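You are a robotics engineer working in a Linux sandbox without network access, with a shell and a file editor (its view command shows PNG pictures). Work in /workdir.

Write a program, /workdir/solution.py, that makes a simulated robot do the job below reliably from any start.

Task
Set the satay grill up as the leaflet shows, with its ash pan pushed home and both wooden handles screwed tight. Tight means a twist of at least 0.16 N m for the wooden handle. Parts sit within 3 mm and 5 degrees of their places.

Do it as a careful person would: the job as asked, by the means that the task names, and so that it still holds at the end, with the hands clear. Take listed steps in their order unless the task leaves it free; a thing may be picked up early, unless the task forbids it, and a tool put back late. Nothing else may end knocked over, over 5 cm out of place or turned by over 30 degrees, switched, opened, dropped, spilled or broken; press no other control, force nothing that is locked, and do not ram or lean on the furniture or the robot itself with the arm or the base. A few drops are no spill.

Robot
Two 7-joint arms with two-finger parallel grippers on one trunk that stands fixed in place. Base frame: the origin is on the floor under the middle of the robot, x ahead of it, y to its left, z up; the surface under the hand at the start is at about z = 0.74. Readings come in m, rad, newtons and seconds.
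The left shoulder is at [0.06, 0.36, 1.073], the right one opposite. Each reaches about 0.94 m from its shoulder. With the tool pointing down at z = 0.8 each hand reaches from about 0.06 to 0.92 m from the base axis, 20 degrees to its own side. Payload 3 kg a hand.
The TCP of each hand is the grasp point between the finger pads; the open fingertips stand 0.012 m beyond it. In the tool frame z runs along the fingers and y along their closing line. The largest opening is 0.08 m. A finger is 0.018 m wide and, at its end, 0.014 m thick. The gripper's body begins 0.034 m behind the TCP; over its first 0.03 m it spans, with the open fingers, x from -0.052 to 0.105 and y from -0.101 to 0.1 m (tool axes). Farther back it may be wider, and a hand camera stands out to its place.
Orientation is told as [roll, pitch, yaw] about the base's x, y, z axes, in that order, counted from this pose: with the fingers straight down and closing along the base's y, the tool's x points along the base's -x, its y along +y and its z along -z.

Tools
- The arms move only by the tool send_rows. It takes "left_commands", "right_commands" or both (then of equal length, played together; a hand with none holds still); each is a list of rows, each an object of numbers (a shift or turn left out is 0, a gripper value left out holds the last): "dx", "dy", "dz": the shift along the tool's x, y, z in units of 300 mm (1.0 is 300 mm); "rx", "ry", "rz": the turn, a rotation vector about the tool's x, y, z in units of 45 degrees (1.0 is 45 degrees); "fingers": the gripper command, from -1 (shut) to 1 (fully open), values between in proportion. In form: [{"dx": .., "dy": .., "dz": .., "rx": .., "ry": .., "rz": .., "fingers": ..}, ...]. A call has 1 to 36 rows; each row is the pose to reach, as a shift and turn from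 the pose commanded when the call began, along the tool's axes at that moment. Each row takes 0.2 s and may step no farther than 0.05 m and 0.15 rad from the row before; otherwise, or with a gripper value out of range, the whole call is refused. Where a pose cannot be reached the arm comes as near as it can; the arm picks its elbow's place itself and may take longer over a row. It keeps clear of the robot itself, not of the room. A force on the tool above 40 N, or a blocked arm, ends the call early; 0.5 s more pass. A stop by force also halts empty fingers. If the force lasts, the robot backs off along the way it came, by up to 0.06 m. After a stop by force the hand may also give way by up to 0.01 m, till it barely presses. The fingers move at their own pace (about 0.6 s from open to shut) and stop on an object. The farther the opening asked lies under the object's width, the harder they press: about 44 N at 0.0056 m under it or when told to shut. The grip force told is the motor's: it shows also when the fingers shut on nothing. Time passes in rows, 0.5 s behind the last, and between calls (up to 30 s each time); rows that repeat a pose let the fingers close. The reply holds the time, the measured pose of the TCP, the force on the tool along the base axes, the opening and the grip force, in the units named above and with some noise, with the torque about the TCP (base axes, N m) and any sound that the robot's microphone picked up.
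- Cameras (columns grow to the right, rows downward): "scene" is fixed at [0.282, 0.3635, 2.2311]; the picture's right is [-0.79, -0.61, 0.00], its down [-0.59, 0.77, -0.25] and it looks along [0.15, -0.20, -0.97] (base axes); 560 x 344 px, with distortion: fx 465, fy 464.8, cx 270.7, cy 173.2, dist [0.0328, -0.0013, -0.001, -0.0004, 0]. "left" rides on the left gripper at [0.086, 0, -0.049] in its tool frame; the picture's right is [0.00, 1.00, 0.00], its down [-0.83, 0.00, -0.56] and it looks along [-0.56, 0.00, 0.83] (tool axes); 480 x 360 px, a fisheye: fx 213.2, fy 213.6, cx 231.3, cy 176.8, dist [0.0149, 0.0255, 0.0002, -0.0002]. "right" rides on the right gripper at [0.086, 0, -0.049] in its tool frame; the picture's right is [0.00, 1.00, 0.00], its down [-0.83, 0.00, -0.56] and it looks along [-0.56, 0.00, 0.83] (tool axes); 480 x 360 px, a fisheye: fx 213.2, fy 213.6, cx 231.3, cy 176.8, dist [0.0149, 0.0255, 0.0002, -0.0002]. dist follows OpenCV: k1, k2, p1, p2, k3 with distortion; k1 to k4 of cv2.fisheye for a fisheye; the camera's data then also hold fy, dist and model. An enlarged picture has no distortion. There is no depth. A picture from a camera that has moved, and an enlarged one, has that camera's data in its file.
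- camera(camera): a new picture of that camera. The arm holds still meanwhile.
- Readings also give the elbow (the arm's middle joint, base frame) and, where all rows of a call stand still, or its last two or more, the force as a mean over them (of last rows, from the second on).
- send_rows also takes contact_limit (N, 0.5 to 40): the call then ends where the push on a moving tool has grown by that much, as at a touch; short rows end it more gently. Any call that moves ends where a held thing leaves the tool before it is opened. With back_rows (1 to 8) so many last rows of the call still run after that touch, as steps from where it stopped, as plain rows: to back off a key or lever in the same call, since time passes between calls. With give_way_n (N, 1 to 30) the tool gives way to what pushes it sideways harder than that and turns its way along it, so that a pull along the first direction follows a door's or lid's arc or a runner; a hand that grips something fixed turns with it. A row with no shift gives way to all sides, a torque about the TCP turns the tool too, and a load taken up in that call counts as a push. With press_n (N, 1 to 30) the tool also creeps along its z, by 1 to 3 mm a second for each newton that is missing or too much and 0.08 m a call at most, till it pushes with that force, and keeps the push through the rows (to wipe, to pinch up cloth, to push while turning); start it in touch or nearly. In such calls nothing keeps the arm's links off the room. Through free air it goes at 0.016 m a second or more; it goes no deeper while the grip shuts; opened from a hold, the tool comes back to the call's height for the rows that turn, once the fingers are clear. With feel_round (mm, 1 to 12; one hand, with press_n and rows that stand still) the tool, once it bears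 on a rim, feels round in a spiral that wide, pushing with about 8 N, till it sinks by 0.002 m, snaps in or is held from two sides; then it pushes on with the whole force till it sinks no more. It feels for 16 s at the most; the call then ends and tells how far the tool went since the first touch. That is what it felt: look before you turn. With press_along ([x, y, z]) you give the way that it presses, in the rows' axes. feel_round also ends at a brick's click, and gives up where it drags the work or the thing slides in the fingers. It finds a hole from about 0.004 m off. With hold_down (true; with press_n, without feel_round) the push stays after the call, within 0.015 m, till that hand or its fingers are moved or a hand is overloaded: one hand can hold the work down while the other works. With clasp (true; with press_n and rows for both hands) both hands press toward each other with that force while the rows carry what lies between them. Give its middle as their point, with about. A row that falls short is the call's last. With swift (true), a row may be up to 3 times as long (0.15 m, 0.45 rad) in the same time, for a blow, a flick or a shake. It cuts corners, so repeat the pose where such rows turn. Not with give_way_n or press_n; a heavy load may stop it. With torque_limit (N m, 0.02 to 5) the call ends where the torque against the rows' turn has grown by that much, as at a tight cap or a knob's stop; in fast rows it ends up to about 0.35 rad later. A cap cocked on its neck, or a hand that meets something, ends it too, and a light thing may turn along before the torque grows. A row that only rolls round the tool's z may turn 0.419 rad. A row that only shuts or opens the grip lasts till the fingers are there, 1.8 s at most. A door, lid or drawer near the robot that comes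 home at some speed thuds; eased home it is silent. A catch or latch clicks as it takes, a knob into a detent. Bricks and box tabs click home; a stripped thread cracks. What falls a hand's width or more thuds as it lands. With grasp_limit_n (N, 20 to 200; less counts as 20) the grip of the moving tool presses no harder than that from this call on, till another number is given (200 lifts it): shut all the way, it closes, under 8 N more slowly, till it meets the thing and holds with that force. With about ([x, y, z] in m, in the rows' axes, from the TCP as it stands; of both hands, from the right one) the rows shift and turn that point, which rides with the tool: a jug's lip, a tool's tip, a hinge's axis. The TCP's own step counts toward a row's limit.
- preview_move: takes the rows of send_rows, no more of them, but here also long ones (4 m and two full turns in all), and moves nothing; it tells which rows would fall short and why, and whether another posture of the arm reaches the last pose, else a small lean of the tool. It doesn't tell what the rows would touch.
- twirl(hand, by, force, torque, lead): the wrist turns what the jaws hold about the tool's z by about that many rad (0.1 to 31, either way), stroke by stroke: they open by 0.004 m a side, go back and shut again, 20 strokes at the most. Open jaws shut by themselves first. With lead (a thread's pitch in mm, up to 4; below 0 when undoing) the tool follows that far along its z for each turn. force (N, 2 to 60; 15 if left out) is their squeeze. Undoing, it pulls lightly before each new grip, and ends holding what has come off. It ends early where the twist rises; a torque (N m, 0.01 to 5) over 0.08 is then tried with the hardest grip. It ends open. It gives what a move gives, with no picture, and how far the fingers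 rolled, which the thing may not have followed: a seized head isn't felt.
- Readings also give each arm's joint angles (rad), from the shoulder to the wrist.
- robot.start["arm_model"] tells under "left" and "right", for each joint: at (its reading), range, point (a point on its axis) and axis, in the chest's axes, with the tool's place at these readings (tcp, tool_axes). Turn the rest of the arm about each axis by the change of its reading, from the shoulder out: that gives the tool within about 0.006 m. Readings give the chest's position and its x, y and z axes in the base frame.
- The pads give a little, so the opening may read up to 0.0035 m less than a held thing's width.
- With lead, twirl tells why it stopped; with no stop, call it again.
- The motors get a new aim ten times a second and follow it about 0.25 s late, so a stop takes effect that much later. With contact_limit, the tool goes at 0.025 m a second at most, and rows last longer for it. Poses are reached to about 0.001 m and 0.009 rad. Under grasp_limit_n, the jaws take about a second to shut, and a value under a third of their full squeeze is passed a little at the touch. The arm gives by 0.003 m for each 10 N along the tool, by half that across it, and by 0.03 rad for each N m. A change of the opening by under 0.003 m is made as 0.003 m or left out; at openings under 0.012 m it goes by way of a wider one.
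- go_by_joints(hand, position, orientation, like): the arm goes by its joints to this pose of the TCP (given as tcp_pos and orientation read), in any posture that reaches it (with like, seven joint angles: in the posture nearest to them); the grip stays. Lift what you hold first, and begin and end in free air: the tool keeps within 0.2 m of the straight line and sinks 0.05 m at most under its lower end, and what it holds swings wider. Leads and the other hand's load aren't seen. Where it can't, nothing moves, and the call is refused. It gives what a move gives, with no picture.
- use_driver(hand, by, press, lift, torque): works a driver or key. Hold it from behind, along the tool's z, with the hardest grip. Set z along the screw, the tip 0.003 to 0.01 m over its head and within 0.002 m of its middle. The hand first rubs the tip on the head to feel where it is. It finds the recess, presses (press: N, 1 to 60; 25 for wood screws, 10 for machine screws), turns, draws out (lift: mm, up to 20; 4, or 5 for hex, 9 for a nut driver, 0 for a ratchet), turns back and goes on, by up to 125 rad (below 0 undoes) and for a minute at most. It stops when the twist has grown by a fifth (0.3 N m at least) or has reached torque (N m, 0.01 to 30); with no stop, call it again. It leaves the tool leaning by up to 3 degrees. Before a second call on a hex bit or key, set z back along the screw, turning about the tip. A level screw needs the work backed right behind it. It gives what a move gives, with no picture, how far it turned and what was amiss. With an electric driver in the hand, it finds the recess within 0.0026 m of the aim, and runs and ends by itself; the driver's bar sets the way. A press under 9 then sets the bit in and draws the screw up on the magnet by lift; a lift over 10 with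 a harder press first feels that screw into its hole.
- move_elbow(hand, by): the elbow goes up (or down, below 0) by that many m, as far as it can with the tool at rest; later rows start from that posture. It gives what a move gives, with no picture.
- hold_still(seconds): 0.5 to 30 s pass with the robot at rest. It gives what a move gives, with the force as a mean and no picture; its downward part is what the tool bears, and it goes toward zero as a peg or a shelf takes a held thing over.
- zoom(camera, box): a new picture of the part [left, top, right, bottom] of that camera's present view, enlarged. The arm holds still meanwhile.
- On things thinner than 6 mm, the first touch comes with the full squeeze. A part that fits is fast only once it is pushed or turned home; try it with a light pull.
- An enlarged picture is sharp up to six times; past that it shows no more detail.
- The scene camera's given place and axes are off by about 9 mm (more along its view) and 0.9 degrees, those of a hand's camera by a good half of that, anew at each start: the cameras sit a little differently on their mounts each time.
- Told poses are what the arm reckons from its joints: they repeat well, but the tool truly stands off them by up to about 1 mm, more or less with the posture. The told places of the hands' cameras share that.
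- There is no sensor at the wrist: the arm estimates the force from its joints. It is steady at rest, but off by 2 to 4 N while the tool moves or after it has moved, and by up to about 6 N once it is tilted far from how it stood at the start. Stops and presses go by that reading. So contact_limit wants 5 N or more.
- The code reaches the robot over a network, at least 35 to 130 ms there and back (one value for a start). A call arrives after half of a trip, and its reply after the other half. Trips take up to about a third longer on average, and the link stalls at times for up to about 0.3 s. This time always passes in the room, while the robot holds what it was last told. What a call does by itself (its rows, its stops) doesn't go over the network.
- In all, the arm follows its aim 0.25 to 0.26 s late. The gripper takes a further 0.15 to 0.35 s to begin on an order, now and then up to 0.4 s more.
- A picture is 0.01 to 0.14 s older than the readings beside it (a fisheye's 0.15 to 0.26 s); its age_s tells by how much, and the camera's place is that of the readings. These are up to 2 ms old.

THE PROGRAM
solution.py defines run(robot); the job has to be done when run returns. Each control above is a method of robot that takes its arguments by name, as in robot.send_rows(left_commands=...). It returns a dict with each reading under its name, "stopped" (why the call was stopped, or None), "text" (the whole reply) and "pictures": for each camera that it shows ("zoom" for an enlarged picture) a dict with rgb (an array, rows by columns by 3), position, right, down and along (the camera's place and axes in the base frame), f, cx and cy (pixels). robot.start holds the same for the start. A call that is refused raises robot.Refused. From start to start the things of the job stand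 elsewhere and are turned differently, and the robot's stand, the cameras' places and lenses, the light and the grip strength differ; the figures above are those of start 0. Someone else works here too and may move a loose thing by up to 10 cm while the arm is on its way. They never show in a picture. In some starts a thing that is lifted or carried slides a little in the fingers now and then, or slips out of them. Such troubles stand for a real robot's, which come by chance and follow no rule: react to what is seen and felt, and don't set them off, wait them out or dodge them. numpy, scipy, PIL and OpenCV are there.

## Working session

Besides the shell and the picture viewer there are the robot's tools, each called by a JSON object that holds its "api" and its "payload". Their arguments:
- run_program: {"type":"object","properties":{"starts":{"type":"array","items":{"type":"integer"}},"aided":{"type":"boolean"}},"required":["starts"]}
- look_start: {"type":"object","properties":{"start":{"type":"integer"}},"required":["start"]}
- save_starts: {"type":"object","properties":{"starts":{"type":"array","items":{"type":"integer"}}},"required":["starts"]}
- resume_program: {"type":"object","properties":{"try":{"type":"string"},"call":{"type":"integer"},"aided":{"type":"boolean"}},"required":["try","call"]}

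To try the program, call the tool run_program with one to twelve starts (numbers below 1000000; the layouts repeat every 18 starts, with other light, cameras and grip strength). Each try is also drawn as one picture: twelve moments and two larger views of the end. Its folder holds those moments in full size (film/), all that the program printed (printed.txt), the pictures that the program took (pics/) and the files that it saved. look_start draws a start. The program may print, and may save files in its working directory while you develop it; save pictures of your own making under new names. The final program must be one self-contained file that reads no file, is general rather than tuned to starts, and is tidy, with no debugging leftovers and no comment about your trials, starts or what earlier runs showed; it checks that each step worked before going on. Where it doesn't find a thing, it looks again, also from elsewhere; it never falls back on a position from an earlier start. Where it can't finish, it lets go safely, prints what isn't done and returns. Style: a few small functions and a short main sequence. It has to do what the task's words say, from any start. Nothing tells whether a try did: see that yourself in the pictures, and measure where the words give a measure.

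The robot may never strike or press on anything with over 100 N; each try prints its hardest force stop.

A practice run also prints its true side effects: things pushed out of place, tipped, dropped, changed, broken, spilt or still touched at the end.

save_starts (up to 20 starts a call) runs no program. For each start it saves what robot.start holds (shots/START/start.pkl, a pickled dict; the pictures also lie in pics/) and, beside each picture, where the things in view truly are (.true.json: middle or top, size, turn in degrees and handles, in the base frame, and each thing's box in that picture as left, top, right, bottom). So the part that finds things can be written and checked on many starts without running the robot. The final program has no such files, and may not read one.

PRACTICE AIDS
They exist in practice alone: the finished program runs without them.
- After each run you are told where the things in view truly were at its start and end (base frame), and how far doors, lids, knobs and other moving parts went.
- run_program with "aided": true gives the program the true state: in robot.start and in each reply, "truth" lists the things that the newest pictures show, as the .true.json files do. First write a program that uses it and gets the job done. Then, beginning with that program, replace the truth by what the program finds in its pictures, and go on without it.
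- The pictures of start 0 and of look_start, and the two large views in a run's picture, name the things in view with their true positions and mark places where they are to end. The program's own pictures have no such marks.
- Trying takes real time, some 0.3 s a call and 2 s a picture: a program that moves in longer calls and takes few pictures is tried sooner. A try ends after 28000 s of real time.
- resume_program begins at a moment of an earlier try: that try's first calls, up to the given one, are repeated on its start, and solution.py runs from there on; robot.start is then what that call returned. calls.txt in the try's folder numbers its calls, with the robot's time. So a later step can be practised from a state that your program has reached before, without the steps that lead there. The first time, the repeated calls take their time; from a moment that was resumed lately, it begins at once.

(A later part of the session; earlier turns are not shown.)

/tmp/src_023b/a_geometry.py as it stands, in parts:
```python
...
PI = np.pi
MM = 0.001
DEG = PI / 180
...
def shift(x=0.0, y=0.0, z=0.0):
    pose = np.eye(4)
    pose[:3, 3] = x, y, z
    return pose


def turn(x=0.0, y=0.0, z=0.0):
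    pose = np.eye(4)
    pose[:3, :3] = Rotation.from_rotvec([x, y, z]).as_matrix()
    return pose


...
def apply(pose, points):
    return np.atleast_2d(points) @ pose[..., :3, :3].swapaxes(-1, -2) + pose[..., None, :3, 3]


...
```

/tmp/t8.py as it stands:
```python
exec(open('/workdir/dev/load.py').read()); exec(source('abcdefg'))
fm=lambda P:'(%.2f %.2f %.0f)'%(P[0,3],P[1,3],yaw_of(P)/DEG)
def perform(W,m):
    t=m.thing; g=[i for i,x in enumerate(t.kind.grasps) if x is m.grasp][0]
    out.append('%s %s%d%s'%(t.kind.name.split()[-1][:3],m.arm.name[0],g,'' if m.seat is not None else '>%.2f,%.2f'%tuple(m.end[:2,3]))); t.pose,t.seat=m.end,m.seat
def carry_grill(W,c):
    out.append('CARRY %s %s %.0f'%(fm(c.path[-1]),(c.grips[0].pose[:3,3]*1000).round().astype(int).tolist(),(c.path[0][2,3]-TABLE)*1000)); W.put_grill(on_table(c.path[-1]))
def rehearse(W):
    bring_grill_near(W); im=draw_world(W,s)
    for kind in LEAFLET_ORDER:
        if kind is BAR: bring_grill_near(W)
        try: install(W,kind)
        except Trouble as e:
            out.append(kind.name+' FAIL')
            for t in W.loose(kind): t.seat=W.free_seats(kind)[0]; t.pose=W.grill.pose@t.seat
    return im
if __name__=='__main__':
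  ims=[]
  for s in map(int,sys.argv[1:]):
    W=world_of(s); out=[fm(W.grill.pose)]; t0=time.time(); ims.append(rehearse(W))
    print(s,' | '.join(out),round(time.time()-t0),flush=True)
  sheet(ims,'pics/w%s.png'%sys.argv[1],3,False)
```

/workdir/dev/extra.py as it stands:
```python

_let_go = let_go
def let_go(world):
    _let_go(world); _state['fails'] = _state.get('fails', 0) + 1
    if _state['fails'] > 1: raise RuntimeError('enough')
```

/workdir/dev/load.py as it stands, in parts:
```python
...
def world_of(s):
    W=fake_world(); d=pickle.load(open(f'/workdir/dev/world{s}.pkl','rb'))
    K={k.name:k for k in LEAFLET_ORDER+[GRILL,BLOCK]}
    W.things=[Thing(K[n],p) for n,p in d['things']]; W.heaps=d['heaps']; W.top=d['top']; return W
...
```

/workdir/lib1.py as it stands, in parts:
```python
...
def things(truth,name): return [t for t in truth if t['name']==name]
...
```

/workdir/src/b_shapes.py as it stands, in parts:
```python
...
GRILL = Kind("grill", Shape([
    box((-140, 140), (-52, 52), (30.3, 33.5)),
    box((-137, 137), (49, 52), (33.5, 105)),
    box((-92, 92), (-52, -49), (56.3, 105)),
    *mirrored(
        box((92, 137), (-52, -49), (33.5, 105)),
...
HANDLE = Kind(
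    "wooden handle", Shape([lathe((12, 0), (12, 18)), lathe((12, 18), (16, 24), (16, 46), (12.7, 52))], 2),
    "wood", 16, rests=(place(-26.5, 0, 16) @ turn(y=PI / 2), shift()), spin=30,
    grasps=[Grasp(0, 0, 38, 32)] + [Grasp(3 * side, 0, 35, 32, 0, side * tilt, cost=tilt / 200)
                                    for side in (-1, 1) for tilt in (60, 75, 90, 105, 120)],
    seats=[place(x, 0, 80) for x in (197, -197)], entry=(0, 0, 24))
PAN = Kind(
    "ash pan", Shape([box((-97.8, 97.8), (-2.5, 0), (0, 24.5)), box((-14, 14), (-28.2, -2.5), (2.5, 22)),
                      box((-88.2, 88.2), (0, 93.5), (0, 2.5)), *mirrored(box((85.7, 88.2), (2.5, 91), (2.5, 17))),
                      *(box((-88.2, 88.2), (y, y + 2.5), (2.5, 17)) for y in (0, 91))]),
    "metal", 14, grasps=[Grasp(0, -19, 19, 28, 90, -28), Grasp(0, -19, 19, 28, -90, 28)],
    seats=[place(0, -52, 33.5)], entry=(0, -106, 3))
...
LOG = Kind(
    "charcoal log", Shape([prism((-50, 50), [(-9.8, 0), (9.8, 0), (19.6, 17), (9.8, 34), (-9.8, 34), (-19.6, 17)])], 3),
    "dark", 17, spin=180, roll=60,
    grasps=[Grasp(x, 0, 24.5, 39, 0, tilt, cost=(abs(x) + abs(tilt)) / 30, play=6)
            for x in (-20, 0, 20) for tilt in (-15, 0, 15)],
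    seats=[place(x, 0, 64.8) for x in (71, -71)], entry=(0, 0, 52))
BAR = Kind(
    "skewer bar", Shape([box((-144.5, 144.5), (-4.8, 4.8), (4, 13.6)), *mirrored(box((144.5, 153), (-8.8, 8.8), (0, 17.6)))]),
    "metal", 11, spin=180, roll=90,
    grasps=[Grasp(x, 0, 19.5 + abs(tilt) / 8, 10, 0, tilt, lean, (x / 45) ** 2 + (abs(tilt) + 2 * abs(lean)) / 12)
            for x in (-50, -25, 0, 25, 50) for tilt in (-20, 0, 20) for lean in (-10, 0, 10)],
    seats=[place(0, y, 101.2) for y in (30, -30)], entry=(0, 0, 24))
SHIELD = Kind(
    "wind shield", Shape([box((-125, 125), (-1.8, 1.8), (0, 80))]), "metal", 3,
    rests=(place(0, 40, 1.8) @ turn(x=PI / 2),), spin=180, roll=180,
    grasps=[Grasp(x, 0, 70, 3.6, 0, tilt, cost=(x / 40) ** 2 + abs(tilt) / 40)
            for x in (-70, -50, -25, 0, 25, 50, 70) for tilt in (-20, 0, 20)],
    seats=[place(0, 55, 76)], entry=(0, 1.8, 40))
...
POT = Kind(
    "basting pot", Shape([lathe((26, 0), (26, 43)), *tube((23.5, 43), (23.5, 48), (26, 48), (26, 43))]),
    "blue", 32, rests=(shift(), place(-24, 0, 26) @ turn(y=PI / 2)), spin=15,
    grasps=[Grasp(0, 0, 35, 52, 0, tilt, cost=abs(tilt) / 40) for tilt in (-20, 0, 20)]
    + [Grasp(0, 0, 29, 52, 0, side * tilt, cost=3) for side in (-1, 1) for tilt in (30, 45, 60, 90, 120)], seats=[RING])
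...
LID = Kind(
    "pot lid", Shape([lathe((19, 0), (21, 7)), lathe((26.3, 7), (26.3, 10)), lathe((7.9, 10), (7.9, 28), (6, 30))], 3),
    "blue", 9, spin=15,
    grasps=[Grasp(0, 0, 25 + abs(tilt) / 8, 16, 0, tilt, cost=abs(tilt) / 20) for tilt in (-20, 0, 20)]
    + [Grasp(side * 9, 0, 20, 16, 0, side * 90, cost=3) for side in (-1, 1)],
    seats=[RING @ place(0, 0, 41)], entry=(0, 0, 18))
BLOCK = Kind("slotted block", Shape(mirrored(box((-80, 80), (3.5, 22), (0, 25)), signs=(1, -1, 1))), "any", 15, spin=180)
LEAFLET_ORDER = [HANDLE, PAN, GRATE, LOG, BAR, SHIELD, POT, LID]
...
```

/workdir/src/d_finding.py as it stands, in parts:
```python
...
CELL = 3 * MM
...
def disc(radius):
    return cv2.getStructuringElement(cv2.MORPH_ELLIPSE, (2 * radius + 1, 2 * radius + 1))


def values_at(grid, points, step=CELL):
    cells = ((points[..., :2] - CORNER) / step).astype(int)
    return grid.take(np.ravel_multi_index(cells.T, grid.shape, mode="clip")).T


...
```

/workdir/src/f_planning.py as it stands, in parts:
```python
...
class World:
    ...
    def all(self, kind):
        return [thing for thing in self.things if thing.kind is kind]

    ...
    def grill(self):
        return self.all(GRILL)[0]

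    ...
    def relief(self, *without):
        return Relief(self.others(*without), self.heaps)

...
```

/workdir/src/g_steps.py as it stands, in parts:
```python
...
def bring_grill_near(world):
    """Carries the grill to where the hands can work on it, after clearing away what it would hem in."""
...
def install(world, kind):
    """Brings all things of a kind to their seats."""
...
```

View /workdir/pics/u5.png

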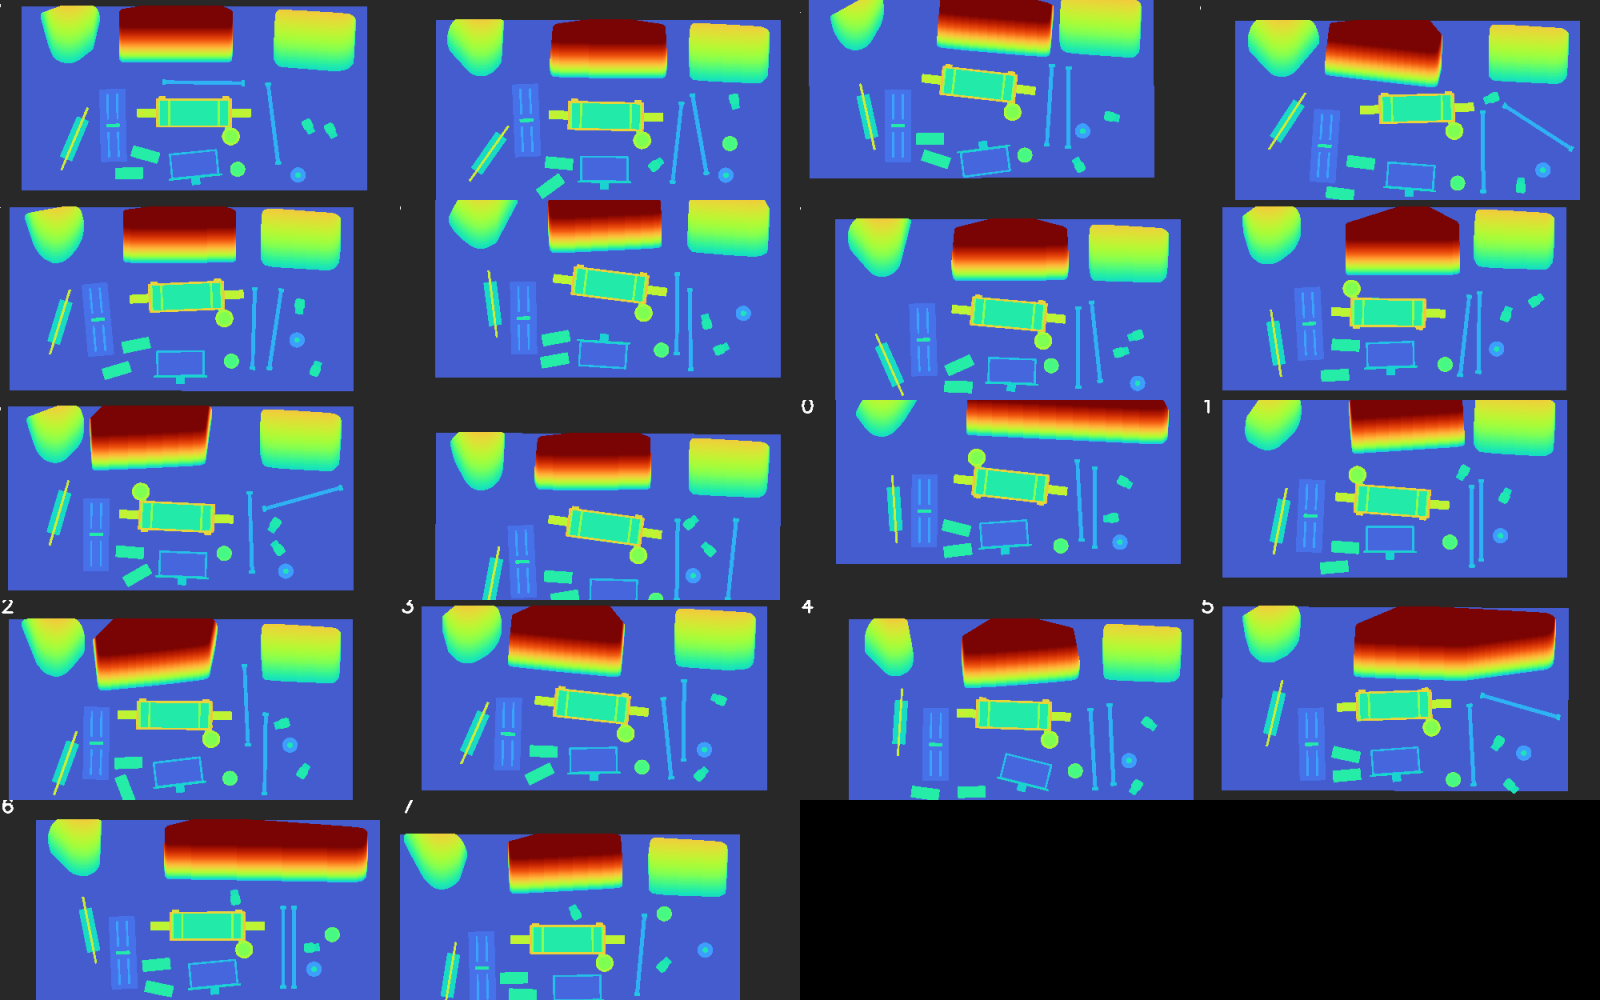

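```bash
cd /workdir && cat > dev/shuffle.py <<'E'
def shuffled(n):
    if n<18: return world_of(n)
    r=np.random.default_rng(n); W=world_of(r.integers(18)); O=world_of(r.integers(18))
    corner=lambda w:np.array([np.flatnonzero(w.top.any(1))[0],np.flatnonzero(w.top.any(0))[0]])
    d=corner(O)-corner(W); W.top=np.roll(W.top,d,(0,1)); W.heaps=np.roll(W.heaps,d,(0,1))
    for t in W.things: t.pose=shift(*d*CELL)@t.pose
    group=lambda t:[x for x in W.things if x.kind in(SHIELD,BLOCK)] if t.kind is SHIELD else [t]
    def attempt(t,slide,yaw,flip=0):
        G=group(t); R=W.relief(*G); top=cv2.erode(W.top,disc(1))
        for _ in range(30):
            c=shift(*apply(t.pose,t.kind.shape.cloud).mean(0)); M=shift(*r.uniform(-slide,slide,2))@c@turn(z=flip*PI+r.uniform(-yaw,yaw)*DEG)@inv(c)
            P=np.vstack([apply(M@x.pose,x.kind.shape.cloud) for x in G])
            if (values_at(R.floors[-1],P,MM)<=3).all() and values_at(top,P).all():
                for x in G: x.pose=M@x.pose
                return
    attempt(W.grill,0.02,5,r.random()<0.2)
    for t in W.things[1:]:
        if t.kind is not BLOCK: attempt(t,0.02,180 if t.kind in(HANDLE,POT,LID) else 25 if t.kind in(LOG,SHIELD) else 6,t.kind is PAN and r.random()<0.12)
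    if r.random()<0.4:
        t=r.choice([t for t in W.things if t.kind not in(GRILL,BLOCK,SHIELD)]); attempt(t,0.08,20)
    return W
E
cat > /tmp/bench0.py <<'E'
__name__='x'; exec(open('/tmp/t8.py').read()); exec(open('/workdir/dev/shuffle.py').read())
for s in range(*map(int,sys.argv[1:])):
    W=shuffled(s); out=[fm(W.grill.pose)]; t0=time.time(); ok=False
    for attempt in range(3):
        try:
            for kind in LEAFLET_ORDER:
                if kind in (HANDLE,BAR): bring_grill_near(W)
                install(W,kind)
            ok=True; break
        except Trouble as e: out.append(kind.name+' STUCK')
    print(s,'OK' if ok else 'FAIL',len(out)-1,' | '.join(out),round(time.time()-t0),flush=True)
E
sed -i 's/^def rehearse(W):/def slide(*a): raise Trouble("slide")\ndef rehearse(W):/' /tmp/t8.py
(timeout 570 python /tmp/bench0.py 100 160 2 > /tmp/b0a.txt 2>&1 & timeout 570 python /tmp/bench0.py 101 160 2 > /tmp/b0b.txt 2>&1; wait); cat /tmp/b0a.txt /tmp/b0b.txt | awk '{printf "%s:%s%s ",$1,$2,$3}'; echo; grep -h -E "FAIL|STUCK" /tmp/b0?.txt | sed 's/ | /|/g; s/CARRY (\([^)]*\)) \[\(-*[0-9]*\)[^|]*/C\2(\1)/g; s/0\././g; s/han /h/g; s/log /L/g; s/bar /b/g' | cut -c1-260
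```

```text
100:OK13 102:OK25 104:OK14 106:OK15 108:OK14 110:OK15 112:FAIL8 114:OK22 116:OK14 118:OK15 120:OK15 122:OK15 124:OK13 126:OK14 128:OK15 130:OK15 132:OK15 134:OK13 136:FAIL8 138:FAIL9 140:OK16 142:FAIL14 144:OK15 146:OK13 148:OK15 150:OK16 152:OK13 154:OK17 156:OK17 101:OK14 103:OK16 105:OK15 107:FAIL8 109:OK13 111:OK15 113:OK15 115:OK15 117:OK21 119:OK15 121:OK15 123:FAIL40 125:OK16 127:OK13 129:OK13 131:OK21 133:OK13 135:OK16 137:OK20 139:OK18 141:OK15 143:FAIL5 145:OK22 147:OK14 149:OK13 151:OK13 153:OK14 155:FAIL11 
102 OK 25 (.76 .18 90)|hr3>.54,-.28|hr6>.55,-.30|hr0|hr3>.56,-.37|hl6>.55,.50|hl0|Ll4>.55,.40|pot r1>.55,-.35|Ll4>.65,-.05|ash pan STUCK|C197(.71 .14 90)|C70(.65 .05 -165)|C-90(.68 .12 -100)|C-197(.79 .19 -100)|pan l1|gra l0|Ll3|Ll0>.55,.25|Ll4|C-197(.76 .22 -
112 FAIL 8 (.82 .12 -91)|C-138(.71 .10 -80)|hl6>.55,.55|hl0|br22>.50,-.30|br1>.70,-.45|wooden handle STUCK|wooden handle STUCK|wooden handle STUCK 16
114 OK 22 (.77 .10 85)|hr6>.50,-.30|hr0|hr1>.51,-.33|hr6>.60,-.10|hl0|pot r1>.50,-.35|Lr4>.50,-.45|Ll4>.65,.30|ash pan STUCK|C90(.59 .20 -15)|C-90(.76 .14 -80)|pan l0|gra l0|Ll1|Lr4>.50,.05|Ll4|bl4|br22>.50,.05|bl22|shi l9|pot r1|lid r1 31
136 FAIL 8 (.74 .12 93)|br13>.75,-.45|C90(.65 .02 -180)|C-90(.71 .06 -100)|hr6>.65,-.25|hr0|wooden handle STUCK|wooden handle STUCK|wooden handle STUCK 14
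138 FAIL 9 (.81 .07 89)|C138(.68 -.07 -180)|C-70(.73 .06 -100)|hr6>.60,-.35|hr0|br31>.55,-.40|br22>.60,-.40|wooden handle STUCK|wooden handle STUCK|wooden handle STUCK 8
142 FAIL 14 (.69 .07 91)|C90(.59 .02 0)|C-90(.71 .08 -90)|hr6>.50,-.40|hr0|hr6>.50,-.15|hl0|pan l1|gra l0|Ll4|Ll4|br13|skewer bSTUCK|skewer bSTUCK|skewer bSTUCK 30
107 FAIL 8 (.80 .12 -91)|hr1>.56,-.47|C-138(.73 .10 -100)|hr6>.55,-.20|hr0|pot r1>.55,-.40|wooden handle STUCK|wooden handle STUCK|wooden handle STUCK 18
117 OK 21 (.76 .10 82)|hl6>.50,.55|hl0|hr2>.50,-.27|hr6>.50,-.30|hr0|Lr4>.50,-.35|Ll4>.65,.30|pot r1>.50,-.45|ash pan STUCK|C90(.59 .20 -15)|C-90(.76 .14 -80)|pan l1|gra l0|Ll1|Lr4>.50,.05|Ll4|bl4|bl1|shi l9|pot r1|lid r1 29
123 FAIL 40 (.65 .15 92)|bl31>.80,.55|C90(.68 -.01 -180)|C-70(.67 -.03 -80)|hr2>.60,-.18|hr0|hr6>.45,-.10|hl0|pan r1>.50,-.35|pan r1>.50,-.35|pan r1>.50,-.35|pan r1>.50,-.35|pan r1>.50,-.35|pan r1>.50,-.35|pan r1>.50,-.35|pan r1>.50,-.35|pan r1>.50,-.35|pan r1
131 OK 21 (.75 .10 83)|hr6>.55,-.35|hr0|hr1>.58,-.10|hl6>.55,.40|hl0|pot r1>.55,-.40|Ll4>.55,.35|Ll3>.55,.45|ash pan STUCK|C90(.65 -.04 15)|C-90(.73 .14 -80)|pan l1|gra l0|Ll4|Ll4|br4|br22>.50,.10|bl22|shi l10|pot r1|lid r1 25
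137 OK 20 (.69 .11 87)|hr1>.50,-.07|hr6>.50,-.10|hr0|hr6>.50,-.05|hl0|Ll4>.50,.55|pot r1>.50,-.40|ash pan STUCK|C90(.59 -.01 15)|C-90(.76 .14 -80)|pan l1|gra l0|Ll4|Ll1|bl13|br22>.45,.05|bl22|shi l9|pot r1|lid r1 30
139 OK 18 (.70 .11 94)|hr6>.50,-.30|hr0|hr2>.52,-.31|hl6>.50,.50|hl0|pot r1>.50,-.35|ash pan STUCK|C70(.65 -.07 -180)|C-70(.73 .11 -100)|pan r1|gra l0|Ll4|Ll4|bl13|br10|shi l10|pot r1|lid r1 24
143 FAIL 5 (.72 .11 -88)|hr6>.50,-.35|hr0|wooden handle STUCK|wooden handle STUCK|wooden handle STUCK 11
155 FAIL 11 (.82 .07 -99)|Ll4>.80,.55|C-138(.74 .08 -90)|hr6>.55,-.20|hr0|hr6>.55,-.20|hl0|Lr4>.55,-.35|pot r1>.55,-.45|ash pan STUCK|ash pan STUCK|ash pan STUCK 20
```

```bash
cd /workdir && ls -la . src dev && wc src/*.py && cat mk.sh
```

```text
.:
total 160
drwxr-xr-x  9 agent agent  4096 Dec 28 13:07 .
drwxr-xr-x 22 root  root   4096 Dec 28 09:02 ..
drwxr-xr-x  2 agent agent  4096 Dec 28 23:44 __pycache__
-rw-r--r--  1 agent agent  2091 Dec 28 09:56 body.py
drwxr-xr-x  2 agent agent  4096 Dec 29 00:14 dev
-rwxr-xr-x  1 agent agent   320 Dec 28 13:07 lg.sh
-rw-r--r--  1 agent agent  4332 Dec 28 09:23 lib0.py
-rw-r--r--  1 agent agent  5094 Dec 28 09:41 lib1.py
-rwxr-xr-x  1 agent agent   445 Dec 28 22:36 mk.sh
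drwxr-xr-x  2 agent agent  4096 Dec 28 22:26 pics
drwxr-xr-x 79 agent agent  4096 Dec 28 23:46 runs
drwxr-xr-x 20 agent agent  4096 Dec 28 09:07 shots
-rw-r--r--  1 agent agent 91750 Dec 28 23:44 solution.py
drwxr-xr-x  2 agent agent  4096 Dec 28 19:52 src
drwxr-xr-x  3 agent agent  4096 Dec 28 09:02 start0
-rw-r--r--  1 agent agent   249 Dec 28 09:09 truthlib.py

dev:
total 35560
drwxr-xr-x 2 agent agent    4096 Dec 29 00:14 .
drwxr-xr-x 9 agent agent    4096 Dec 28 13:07 ..
-rw-r--r-- 1 agent agent    1324 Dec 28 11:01 body_survey.py
-rw-r--r-- 1 agent agent    5990 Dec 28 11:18 cal.pkl
-rw-r--r-- 1 agent agent    8906 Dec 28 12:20 cal2.pkl
-rw-r--r-- 1 agent agent    8906 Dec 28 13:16 cal3.pkl
-rw-r--r-- 1 agent agent    5358 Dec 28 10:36 dims.py
-rw-r--r-- 1 agent agent    1147 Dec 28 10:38 dims2.py
-rw-r--r-- 1 agent agent    3393 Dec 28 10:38 dims3.py
-rw-r--r-- 1 agent agent    2862 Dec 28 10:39 dims4.py
-rw-r--r-- 1 agent agent    1630 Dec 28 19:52 droptest.py
-rw-r--r-- 1 agent agent     159 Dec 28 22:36 extra.py
-rw-r--r-- 1 agent agent     224 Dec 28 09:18 he.npy
-rw-r--r-- 1 agent agent     224 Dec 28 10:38 he2.npy
-rw-r--r-- 1 agent agent    2292 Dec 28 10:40 lay.py
-rw-r--r-- 1 agent agent    9021 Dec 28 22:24 load.py
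-rw-r--r-- 1 agent agent    7273 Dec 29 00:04 log.py
-rw-r--r-- 1 agent agent    4051 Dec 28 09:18 m1.py
-rw-r--r-- 1 agent agent    1342 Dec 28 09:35 m2.py
-rw-r--r-- 1 agent agent    2536 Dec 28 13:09 refine.py
-rw-r--r-- 1 agent agent     441 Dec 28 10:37 show0.py
-rw-r--r-- 1 agent agent    1333 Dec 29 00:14 shuffle.py
-rw-r--r-- 1 agent agent    2383 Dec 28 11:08 t_col.py
-rw-r--r-- 1 agent agent    1361 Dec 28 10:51 t_ik.py
-rw-r--r-- 1 agent agent    2867 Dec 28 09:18 tri.py
-rw-r--r-- 1 agent agent 2011318 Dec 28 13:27 world0.pkl
-rw-r--r-- 1 agent agent 2011318 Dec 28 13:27 world1.pkl
-rw-r--r-- 1 agent agent 2011318 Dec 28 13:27 world10.pkl
-rw-r--r-- 1 agent agent 2011318 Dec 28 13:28 world11.pkl
-rw-r--r-- 1 agent agent 2011318 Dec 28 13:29 world12.pkl
-rw-r--r-- 1 agent agent 2011318 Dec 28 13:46 world13.pkl
-rw-r--r-- 1 agent agent 2011318 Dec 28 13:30 world14.pkl
-rw-r--r-- 1 agent agent 2011318 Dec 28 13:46 world15.pkl
-rw-r--r-- 1 agent agent 2011318 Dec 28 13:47 world16.pkl
-rw-r--r-- 1 agent agent 2011318 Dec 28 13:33 world17.pkl
-rw-r--r-- 1 agent agent 2011318 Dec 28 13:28 world2.pkl
-rw-r--r-- 1 agent agent 2011318 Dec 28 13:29 world3.pkl
-rw-r--r-- 1 agent agent 2011318 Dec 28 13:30 world4.pkl
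-rw-r--r-- 1 agent agent 2011318 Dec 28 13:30 world5.pkl
-rw-r--r-- 1 agent agent 2011318 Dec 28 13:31 world6.pkl
-rw-r--r-- 1 agent agent 2011318 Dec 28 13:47 world7.pkl
-rw-r--r-- 1 agent agent 2011318 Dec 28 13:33 world8.pkl
-rw-r--r-- 1 agent agent 2011318 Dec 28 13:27 world9.pkl

src:
total 108
drwxr-xr-x 2 agent agent  4096 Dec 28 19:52 .
drwxr-xr-x 9 agent agent  4096 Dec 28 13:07 ..
-rw-r--r-- 1 agent agent  6140 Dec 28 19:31 a_geometry.py
-rw-r--r-- 1 agent agent  8407 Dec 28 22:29 b_shapes.py
-rw-r--r-- 1 agent agent  7293 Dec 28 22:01 c_vision.py
-rw-r--r-- 1 agent agent 16980 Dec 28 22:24 d_finding.py
-rw-r--r-- 1 agent agent  9735 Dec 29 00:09 e_arms.py
-rw-r--r-- 1 agent agent 20292 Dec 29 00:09 f_planning.py
-rw-r--r-- 1 agent agent 15756 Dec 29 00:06 g_steps.py
-rw-r--r-- 1 agent agent   558 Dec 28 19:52 h_main.py
  169   820  6140 src/a_geometry.py
  154  1269  8407 src/b_shapes.py
  152   906  7293 src/c_vision.py
  318  2001 16980 src/d_finding.py
  201  1188  9735 src/e_arms.py
  368  2462 20292 src/f_planning.py
  370  1776 15756 src/g_steps.py
   20    52   558 src/h_main.py
 1752 10474 85161 total
#!/bin/bash
# mk.sh ["{start: (try, call[, 1])}"] : development build;  mk.sh final : clean build
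cd /workdir
cat src/[a-h]_*.py > solution.py
if [ "$1" = final ]; then exit; fi
if [ -n "$1" ]; then echo "import os; RESUME = $1[int(os.getcwd().split('start')[-1])]" >> solution.py; else echo "RESUME = None" >> solution.py; fi
cat dev/log.py >> solution.py
[ -f dev/extra.py ] && cat dev/extra.py >> solution.py
python -m py_compile solution.py
```

```bash
cd /workdir && cat src/a_*.py src/b_*.py
```

```text
"""Sets the satay grill up as its leaflet shows.

Every part is known by its shape. The hand cameras find the parts and fit these shapes to
the edges in their pictures; a planner then picks a hand and a grasp that are in reach and
clear of everything else. Poses are 4x4 matrices in the base frame; lengths are in metres,
except in the shape tables, which are in millimetres.
"""
from contextlib import suppress
from dataclasses import dataclass
from functools import cache
from itertools import cycle, product

import cv2
import numpy as np
from numpy.linalg import inv, norm
from scipy.ndimage import gaussian_filter1d
from scipy.sparse.csgraph import dijkstra
from scipy.spatial import ConvexHull
from scipy.spatial.distance import cdist
from scipy.spatial.transform import Rotation

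PI = np.pi
MM = 0.001
DEG = PI / 180
MM_AND_DEG = np.repeat([MM, DEG], 3)


class Trouble(Exception):
    """A step did not go as planned."""


# ---------------------------------------------------------------- poses and shapes

def shift(x=0.0, y=0.0, z=0.0):
    pose = np.eye(4)
    pose[:3, 3] = x, y, z
    return pose


def turn(x=0.0, y=0.0, z=0.0):
    pose = np.eye(4)
    pose[:3, :3] = Rotation.from_rotvec([x, y, z]).as_matrix()
    return pose


def flat(x, y, z, yaw):
    return shift(x, y, z) @ turn(z=yaw)


def nudge(twist):
    return shift(*twist[:3]) @ turn(*twist[3:])


def twist_of(pose):
    return np.r_[pose[:3, 3], Rotation.from_matrix(pose[:3, :3]).as_rotvec()]


def yaw_of(pose):
    return np.arctan2(pose[1, 0], pose[0, 0])


def apply(pose, points):
    return np.atleast_2d(points) @ pose[..., :3, :3].swapaxes(-1, -2) + pose[..., None, :3, 3]


def dot(a, b):
    return (a * b).sum(-1, keepdims=True)


def unit(vectors):
    return vectors / (norm(vectors, axis=-1, keepdims=True) + 1e-9)


def gap(a, b):
    """The distance and the angle between two poses."""
    twist = twist_of(inv(a) @ b)
    return norm(twist[:3]), norm(twist[3:])


def between(a, b, count):
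    """Poses at even steps on the straight way from a to b, with b as the last."""
    twist = twist_of(inv(a) @ b)
    return [a @ nudge(twist * i / count) for i in range(1, count + 1)]


def box(xs, ys, zs):
    return np.array(list(product(xs, ys, zs)), float)


def prism(xs, outline):
    return np.array([(x, y, z) for x in xs for y, z in outline], float)


def lathe(*profile, sides=range(32)):
    angles = np.array(sides) * PI / 16
    return np.array([(r * np.cos(a), r * np.sin(a), z) for r, z in profile for a in angles])


def tube(*section):
    return [lathe(*section, sides=(i, i + 1)) for i in range(32)]


def mirrored(*solids, signs=(-1, 1, 1)):
    return [*solids, *(solid * signs for solid in solids)]


class Shape:
    """Convex solids, with sample points along their edges and all over their faces."""

    def __init__(self, solids, step=4):
        self.solids = [solid * MM for solid in solids]
        hulls = [ConvexHull(solid) for solid in self.solids]
        planes = [np.unique(hull.equations.round(7), axis=0) for hull in hulls]
        self.planes = np.vstack(planes)
        self.firsts = np.cumsum([0] + [len(p) for p in planes[:-1]])
        edges = np.array([edge for hull in hulls for edge in self.edges(hull, step * MM)])
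        points, _, one, two = edges.transpose(1, 0, 2)
        bare = np.ones(len(edges), bool)
        for a, b in ((one, two), (two, one)):
            inward = a * (a * b).sum(1, keepdims=True) - b
            inward /= norm(inward, axis=1, keepdims=True)
            bare &= self.distance(points + 0.2 * MM * (inward + a / 2)) > 0
        self.points, self.tangents, self.one, self.two = edges[bare].transpose(1, 0, 2)
        skin = np.vstack([self.points] + [self.skin(hull) for hull in hulls])
        self.cloud = skin[np.unique((skin / (6 * MM)).round(), axis=0, return_index=True)[1]]
        self.sketch = self.cloud[np.linspace(0, len(self.cloud) - 1, 160).astype(int)]
        self.middle = (skin.min(0) + skin.max(0)) / 2
        self.radius = norm(skin - self.middle, axis=1).max()

    @staticmethod
    def edges(hull, step):
        normals = hull.equations[:, :3]
        for i, j in ((i, j) for i, others in enumerate(hull.neighbors) for j in others if i < j):
            if normals[i] @ normals[j] < 0.9999:
                a, b = hull.points[np.intersect1d(hull.simplices[i], hull.simplices[j])]
                count = max(1, round(norm(b - a) / step))
                for t in (np.arange(count) + 0.5) / count:
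                    yield a + t * (b - a), (b - a) / norm(b - a), normals[i], normals[j]

    @staticmethod
    def skin(hull):
        points = [hull.points]
        for corners in hull.points[hull.simplices]:
            count = int(norm(corners - corners[[1, 2, 0]], axis=1).max() / (6 * MM)) + 1
            i, j = np.triu_indices(count + 1)
            points.append(np.c_[i, j - i, count - j] @ corners / count)
        return np.vstack(points)

    def distance(self, points):
        """How far at least each point lies outside the shape (below 0: inside)."""
        heights = points @ self.planes[:, :3].T + self.planes[:, 3]
        return np.maximum.reduceat(heights, self.firsts, axis=1).min(1)

    def hides(self, points, eye, margin=0.0):
        """Whether the shape, grown by the margin, lies between each point and the eye."""
        here = points @ self.planes[:, :3].T + self.planes[:, 3] - margin
        rate = (eye - points) @ self.planes[:, :3].T + 1e-12
        enter = np.maximum.reduceat(np.where(rate < 0, -here / rate, 0), self.firsts, axis=1)
        leave = np.minimum.reduceat(np.where(rate > 0, -here / rate, 2), self.firsts, axis=1)
        return ((enter.clip(0) < leave) & (leave < 1)).any(1)

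    def outline(self, eye):
        """The indices of the edge points that show from the eye."""
        one, two = (((eye - self.points) * n).sum(1) > 0 for n in (self.one, self.two))
        sharp = (self.one * self.two).sum(1) < 0.8
        shown = np.flatnonzero((one != two) | (one & sharp))
        lifted = self.points + 0.1 * MM * (self.one + self.two)
        return shown[~self.hides(lifted[shown], eye)]



# ---------------------------------------------------------------- the parts and the hand

DOWN = turn(y=PI)


def place(x, y, z, yaw=0):
    return flat(x * MM, y * MM, z * MM, yaw * DEG)


class Grasp:
    """The tool's pose in a thing's frame, in mm and degrees: fingers down and closing along y,
    then turned by the yaw and tilted so that the hand's camera rises. The thing is that wide
    between the fingers. With a lean they come askew, and the thing rights itself in their grip."""

    def __init__(self, x, y, z, width, yaw=0, tilt=0, lean=0, cost=0.0, play=9):
        self.pose = place(x, y, z, yaw) @ DOWN @ turn(y=tilt * DEG)
        self.taking = self.pose @ turn(x=lean * DEG)
        self.width, self.opening, self.cost = width, max(round(width) + play, 14), cost


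@dataclass(eq=False)
class Kind:
    """A kind of thing. Lengths are in mm and angles in degrees."""
    name: str
    shape: Shape
    colour: str                 # the stuff that it shows from all sides
    height: float               # ... at this height over the table
    rests: tuple = (shift(),)   # how it may rest on the table
    spin: int = 360             # after how much of a turn about its own z it is the same; 30 or less: round
    roll: int = 360             # ... and about its own x
    grasps: tuple = ()
    seats: tuple = ()           # its places in the grill's frame
    entry: tuple = (0, 0, 25)   # from where it goes straight into its place

    def turned(self, *rotation):
        return shift(*self.shape.middle) @ turn(*rotation) @ shift(*-self.shape.middle)

    @property
    def spins(self):
        """The turns that make no difference to where it is gripped."""
        flips = [shift()] + [self.turned(PI)] * (self.roll == 180)
        return np.array([flip @ turn(z=angle * DEG) for flip in flips for angle in range(0, 360, self.spin)])

    def period_on(self, rest):
        """After how much of a turn on the table it looks the same, resting like that."""
        if abs(rest[2, 2]) < 0.9:
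            return 180 if self.roll == 180 else 360
        return self.spin if self.spin > 30 else 1

    def upright(self, pose):
        """Of the poses that look the same, the one with y most level and z highest."""
        axis, step = ((0, 0, DEG), 1) if self.spin <= 30 else ((DEG, 0, 0), self.roll)
        same = [pose @ self.turned(*np.multiply(axis, angle)) for angle in range(0, 360, step)]
        return max(same, key=lambda other: other[2, 2] - abs(other[2, 1]))


def tooth(a, b):
    return prism((137, 140), [(a, 105), (a, 113), (a + 3, 117), (b - 3, 117), (b, 113), (b, 105)])


# x runs along the grill, y from the ash pan's slot to the clips of the wind shield.
GRILL = Kind("grill", Shape([
    box((-140, 140), (-52, 52), (30.3, 33.5)),
    box((-137, 137), (49, 52), (33.5, 105)),
    box((-92, 92), (-52, -49), (56.3, 105)),
    *mirrored(
        box((92, 137), (-52, -49), (33.5, 105)),
        box((137, 140), (-52, 52), (33.5, 105)),
        tooth(-52, -36), tooth(-24, 24), tooth(36, 52),
        box((92, 95), (-49, 49), (33.5, 60.7)),
        box((129.5, 137), (-49, 49), (57, 60.7)),
        box((140, 212), (-14, 14), (76.5, 80)),
        lathe((4, 80), (4, 92.8), (3, 94), sides=range(0, 32, 2)) + (197, 0, 0),
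        box((118, 136), (37, 50.7), (0, 30.3)),
        box((118, 136), (-50.7, -37), (0, 30.3)),
        box((108, 130), (52, 60.4), (73, 76)),
        box((127.5, 130), (52, 58), (76, 100)),
        prism((108, 130), [(58, 76), (60.4, 76), (60.4, 106), (58, 100)])),
    box((118, 140), (-60, -52), (54.2, 57.4)),
    lathe((31.1, 54.2), (31.1, 57.4)) + (138, -88, 0),
    *(wall + (138, -88, 0) for wall in tube((27, 57.4), (28.3, 72), (31.1, 72), (31.1, 57.4)))]),
    "metal", 75)
RING = place(138, -88, 57.4)
HANDLE = Kind(
    "wooden handle", Shape([lathe((12, 0), (12, 18)), lathe((12, 18), (16, 24), (16, 46), (12.7, 52))], 2),
    "wood", 16, rests=(place(-26.5, 0, 16) @ turn(y=PI / 2), shift()), spin=30,
    grasps=[Grasp(0, 0, 38, 32)] + [Grasp(3 * side, 0, 35, 32, 0, side * tilt, cost=tilt / 200)
                                    for side in (-1, 1) for tilt in (60, 75, 90, 105, 120)],
    seats=[place(x, 0, 80) for x in (197, -197)], entry=(0, 0, 24))
PAN = Kind(
    "ash pan", Shape([box((-97.8, 97.8), (-2.5, 0), (0, 24.5)), box((-14, 14), (-28.2, -2.5), (2.5, 22)),
                      box((-88.2, 88.2), (0, 93.5), (0, 2.5)), *mirrored(box((85.7, 88.2), (2.5, 91), (2.5, 17))),
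                      *(box((-88.2, 88.2), (y, y + 2.5), (2.5, 17)) for y in (0, 91))]),
    "metal", 14, grasps=[Grasp(0, -19, 19, 28, 90, -28), Grasp(0, -19, 19, 28, -90, 28)],
    seats=[place(0, -52, 33.5)], entry=(0, -106, 3))
GRATE = Kind(
    "fire grate", Shape([box((-134, 134), (-46.5, 46.5), (0, 3)), box((-4, 4), (-23.2, 23.2), (3, 33.2)),
                         *mirrored(*(box((25, 117), (y - 1.5, y + 1.5), (3, 11.3)) for y in (18, -18)))]),
    "dark", 4, spin=180, grasps=[Grasp(0, 0, 23, 8, 90), Grasp(0, 0, 25, 8, 90, 15, cost=1)],
    seats=[place(0, 0, 61.2)], entry=(0, 0, 65))
LOG = Kind(
    "charcoal log", Shape([prism((-50, 50), [(-9.8, 0), (9.8, 0), (19.6, 17), (9.8, 34), (-9.8, 34), (-19.6, 17)])], 3),
    "dark", 17, spin=180, roll=60,
    grasps=[Grasp(x, 0, 24.5, 39, 0, tilt, cost=(abs(x) + abs(tilt)) / 30, play=6)
            for x in (-20, 0, 20) for tilt in (-15, 0, 15)],
    seats=[place(x, 0, 64.8) for x in (71, -71)], entry=(0, 0, 52))
BAR = Kind(
    "skewer bar", Shape([box((-144.5, 144.5), (-4.8, 4.8), (4, 13.6)), *mirrored(box((144.5, 153), (-8.8, 8.8), (0, 17.6)))]),
    "metal", 11, spin=180, roll=90,
    grasps=[Grasp(x, 0, 19.5 + abs(tilt) / 8, 10, 0, tilt, lean, (x / 45) ** 2 + (abs(tilt) + 2 * abs(lean)) / 12)
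            for x in (-50, -25, 0, 25, 50) for tilt in (-20, 0, 20) for lean in (-10, 0, 10)],
    seats=[place(0, y, 101.2) for y in (30, -30)], entry=(0, 0, 24))
SHIELD = Kind(
    "wind shield", Shape([box((-125, 125), (-1.8, 1.8), (0, 80))]), "metal", 3,
    rests=(place(0, 40, 1.8) @ turn(x=PI / 2),), spin=180, roll=180,
    grasps=[Grasp(x, 0, 70, 3.6, 0, tilt, cost=(x / 40) ** 2 + abs(tilt) / 40)
            for x in (-70, -50, -25, 0, 25, 50, 70) for tilt in (-20, 0, 20)],
    seats=[place(0, 55, 76)], entry=(0, 1.8, 40))
FLAT_SHIELD = Kind(
    "wind shield", Shape([box((-125, 125), (-40, 40), (0, 3.6))]), "metal", 3, spin=180,
    grasps=[Grasp(x, 0, 15.6 + abs(tilt) / 9, 71, yaw, tilt, cost=(x + abs(tilt)) / 30)
            for x in (30, 65) for yaw in (90, -90) for tilt in (-25, 0, 25)])
POT = Kind(
    "basting pot", Shape([lathe((26, 0), (26, 43)), *tube((23.5, 43), (23.5, 48), (26, 48), (26, 43))]),
    "blue", 32, rests=(shift(), place(-24, 0, 26) @ turn(y=PI / 2)), spin=15,
    grasps=[Grasp(0, 0, 35, 52, 0, tilt, cost=abs(tilt) / 40) for tilt in (-20, 0, 20)]
    + [Grasp(0, 0, 29, 52, 0, side * tilt, cost=3) for side in (-1, 1) for tilt in (30, 45, 60, 90, 120)], seats=[RING])
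MOUTH = place(0, 0, 48)
LID = Kind(
    "pot lid", Shape([lathe((19, 0), (21, 7)), lathe((26.3, 7), (26.3, 10)), lathe((7.9, 10), (7.9, 28), (6, 30))], 3),
    "blue", 9, spin=15,
    grasps=[Grasp(0, 0, 25 + abs(tilt) / 8, 16, 0, tilt, cost=abs(tilt) / 20) for tilt in (-20, 0, 20)]
    + [Grasp(side * 9, 0, 20, 16, 0, side * 90, cost=3) for side in (-1, 1)],
    seats=[RING @ place(0, 0, 41)], entry=(0, 0, 18))
BLOCK = Kind("slotted block", Shape(mirrored(box((-80, 80), (3.5, 22), (0, 25)), signs=(1, -1, 1))), "any", 15, spin=180)
LEAFLET_ORDER = [HANDLE, PAN, GRATE, LOG, BAR, SHIELD, POT, LID]
FINGERTIPS = Shape(mirrored(prism((40.5, 49.4), [(9.1, -5.6), (9.1, 9.3), (-9.1, 12.8), (-9.1, -5.6)])[:, [1, 0, 2]],
                            signs=(1, -1, 1)), 2)


@cache
def hand_shape(opening):
    """The hand in the tool's frame, for an opening in whole millimetres."""
    y = opening / 2
    finger = [box((-9.5, 9.5), (y, y + 15), (-7, 12)),
              np.vstack([box((-9.5, 9.5), (y + 8, y + 15), (-7,)), box((-11, 11), (y + 15, y + 26), (-23, -34))])]
    return Shape([
        *mirrored(*finger, signs=(1, -1, 1)),
        np.vstack([box((-20, 20), (-101, 101), (-34,)), box((-32, 32), (-104, 104), (-125,))]),
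        box((-55, -28), (-18, 18), (-83, -44)),
        prism((-17, 17), [(25, -85), (25, -98), (92, -84), (110, -69), (95, -45)])[:, [1, 0, 2]],
        lathe((50, -100), (50, -300), sides=range(0, 32, 4))], 8)
```

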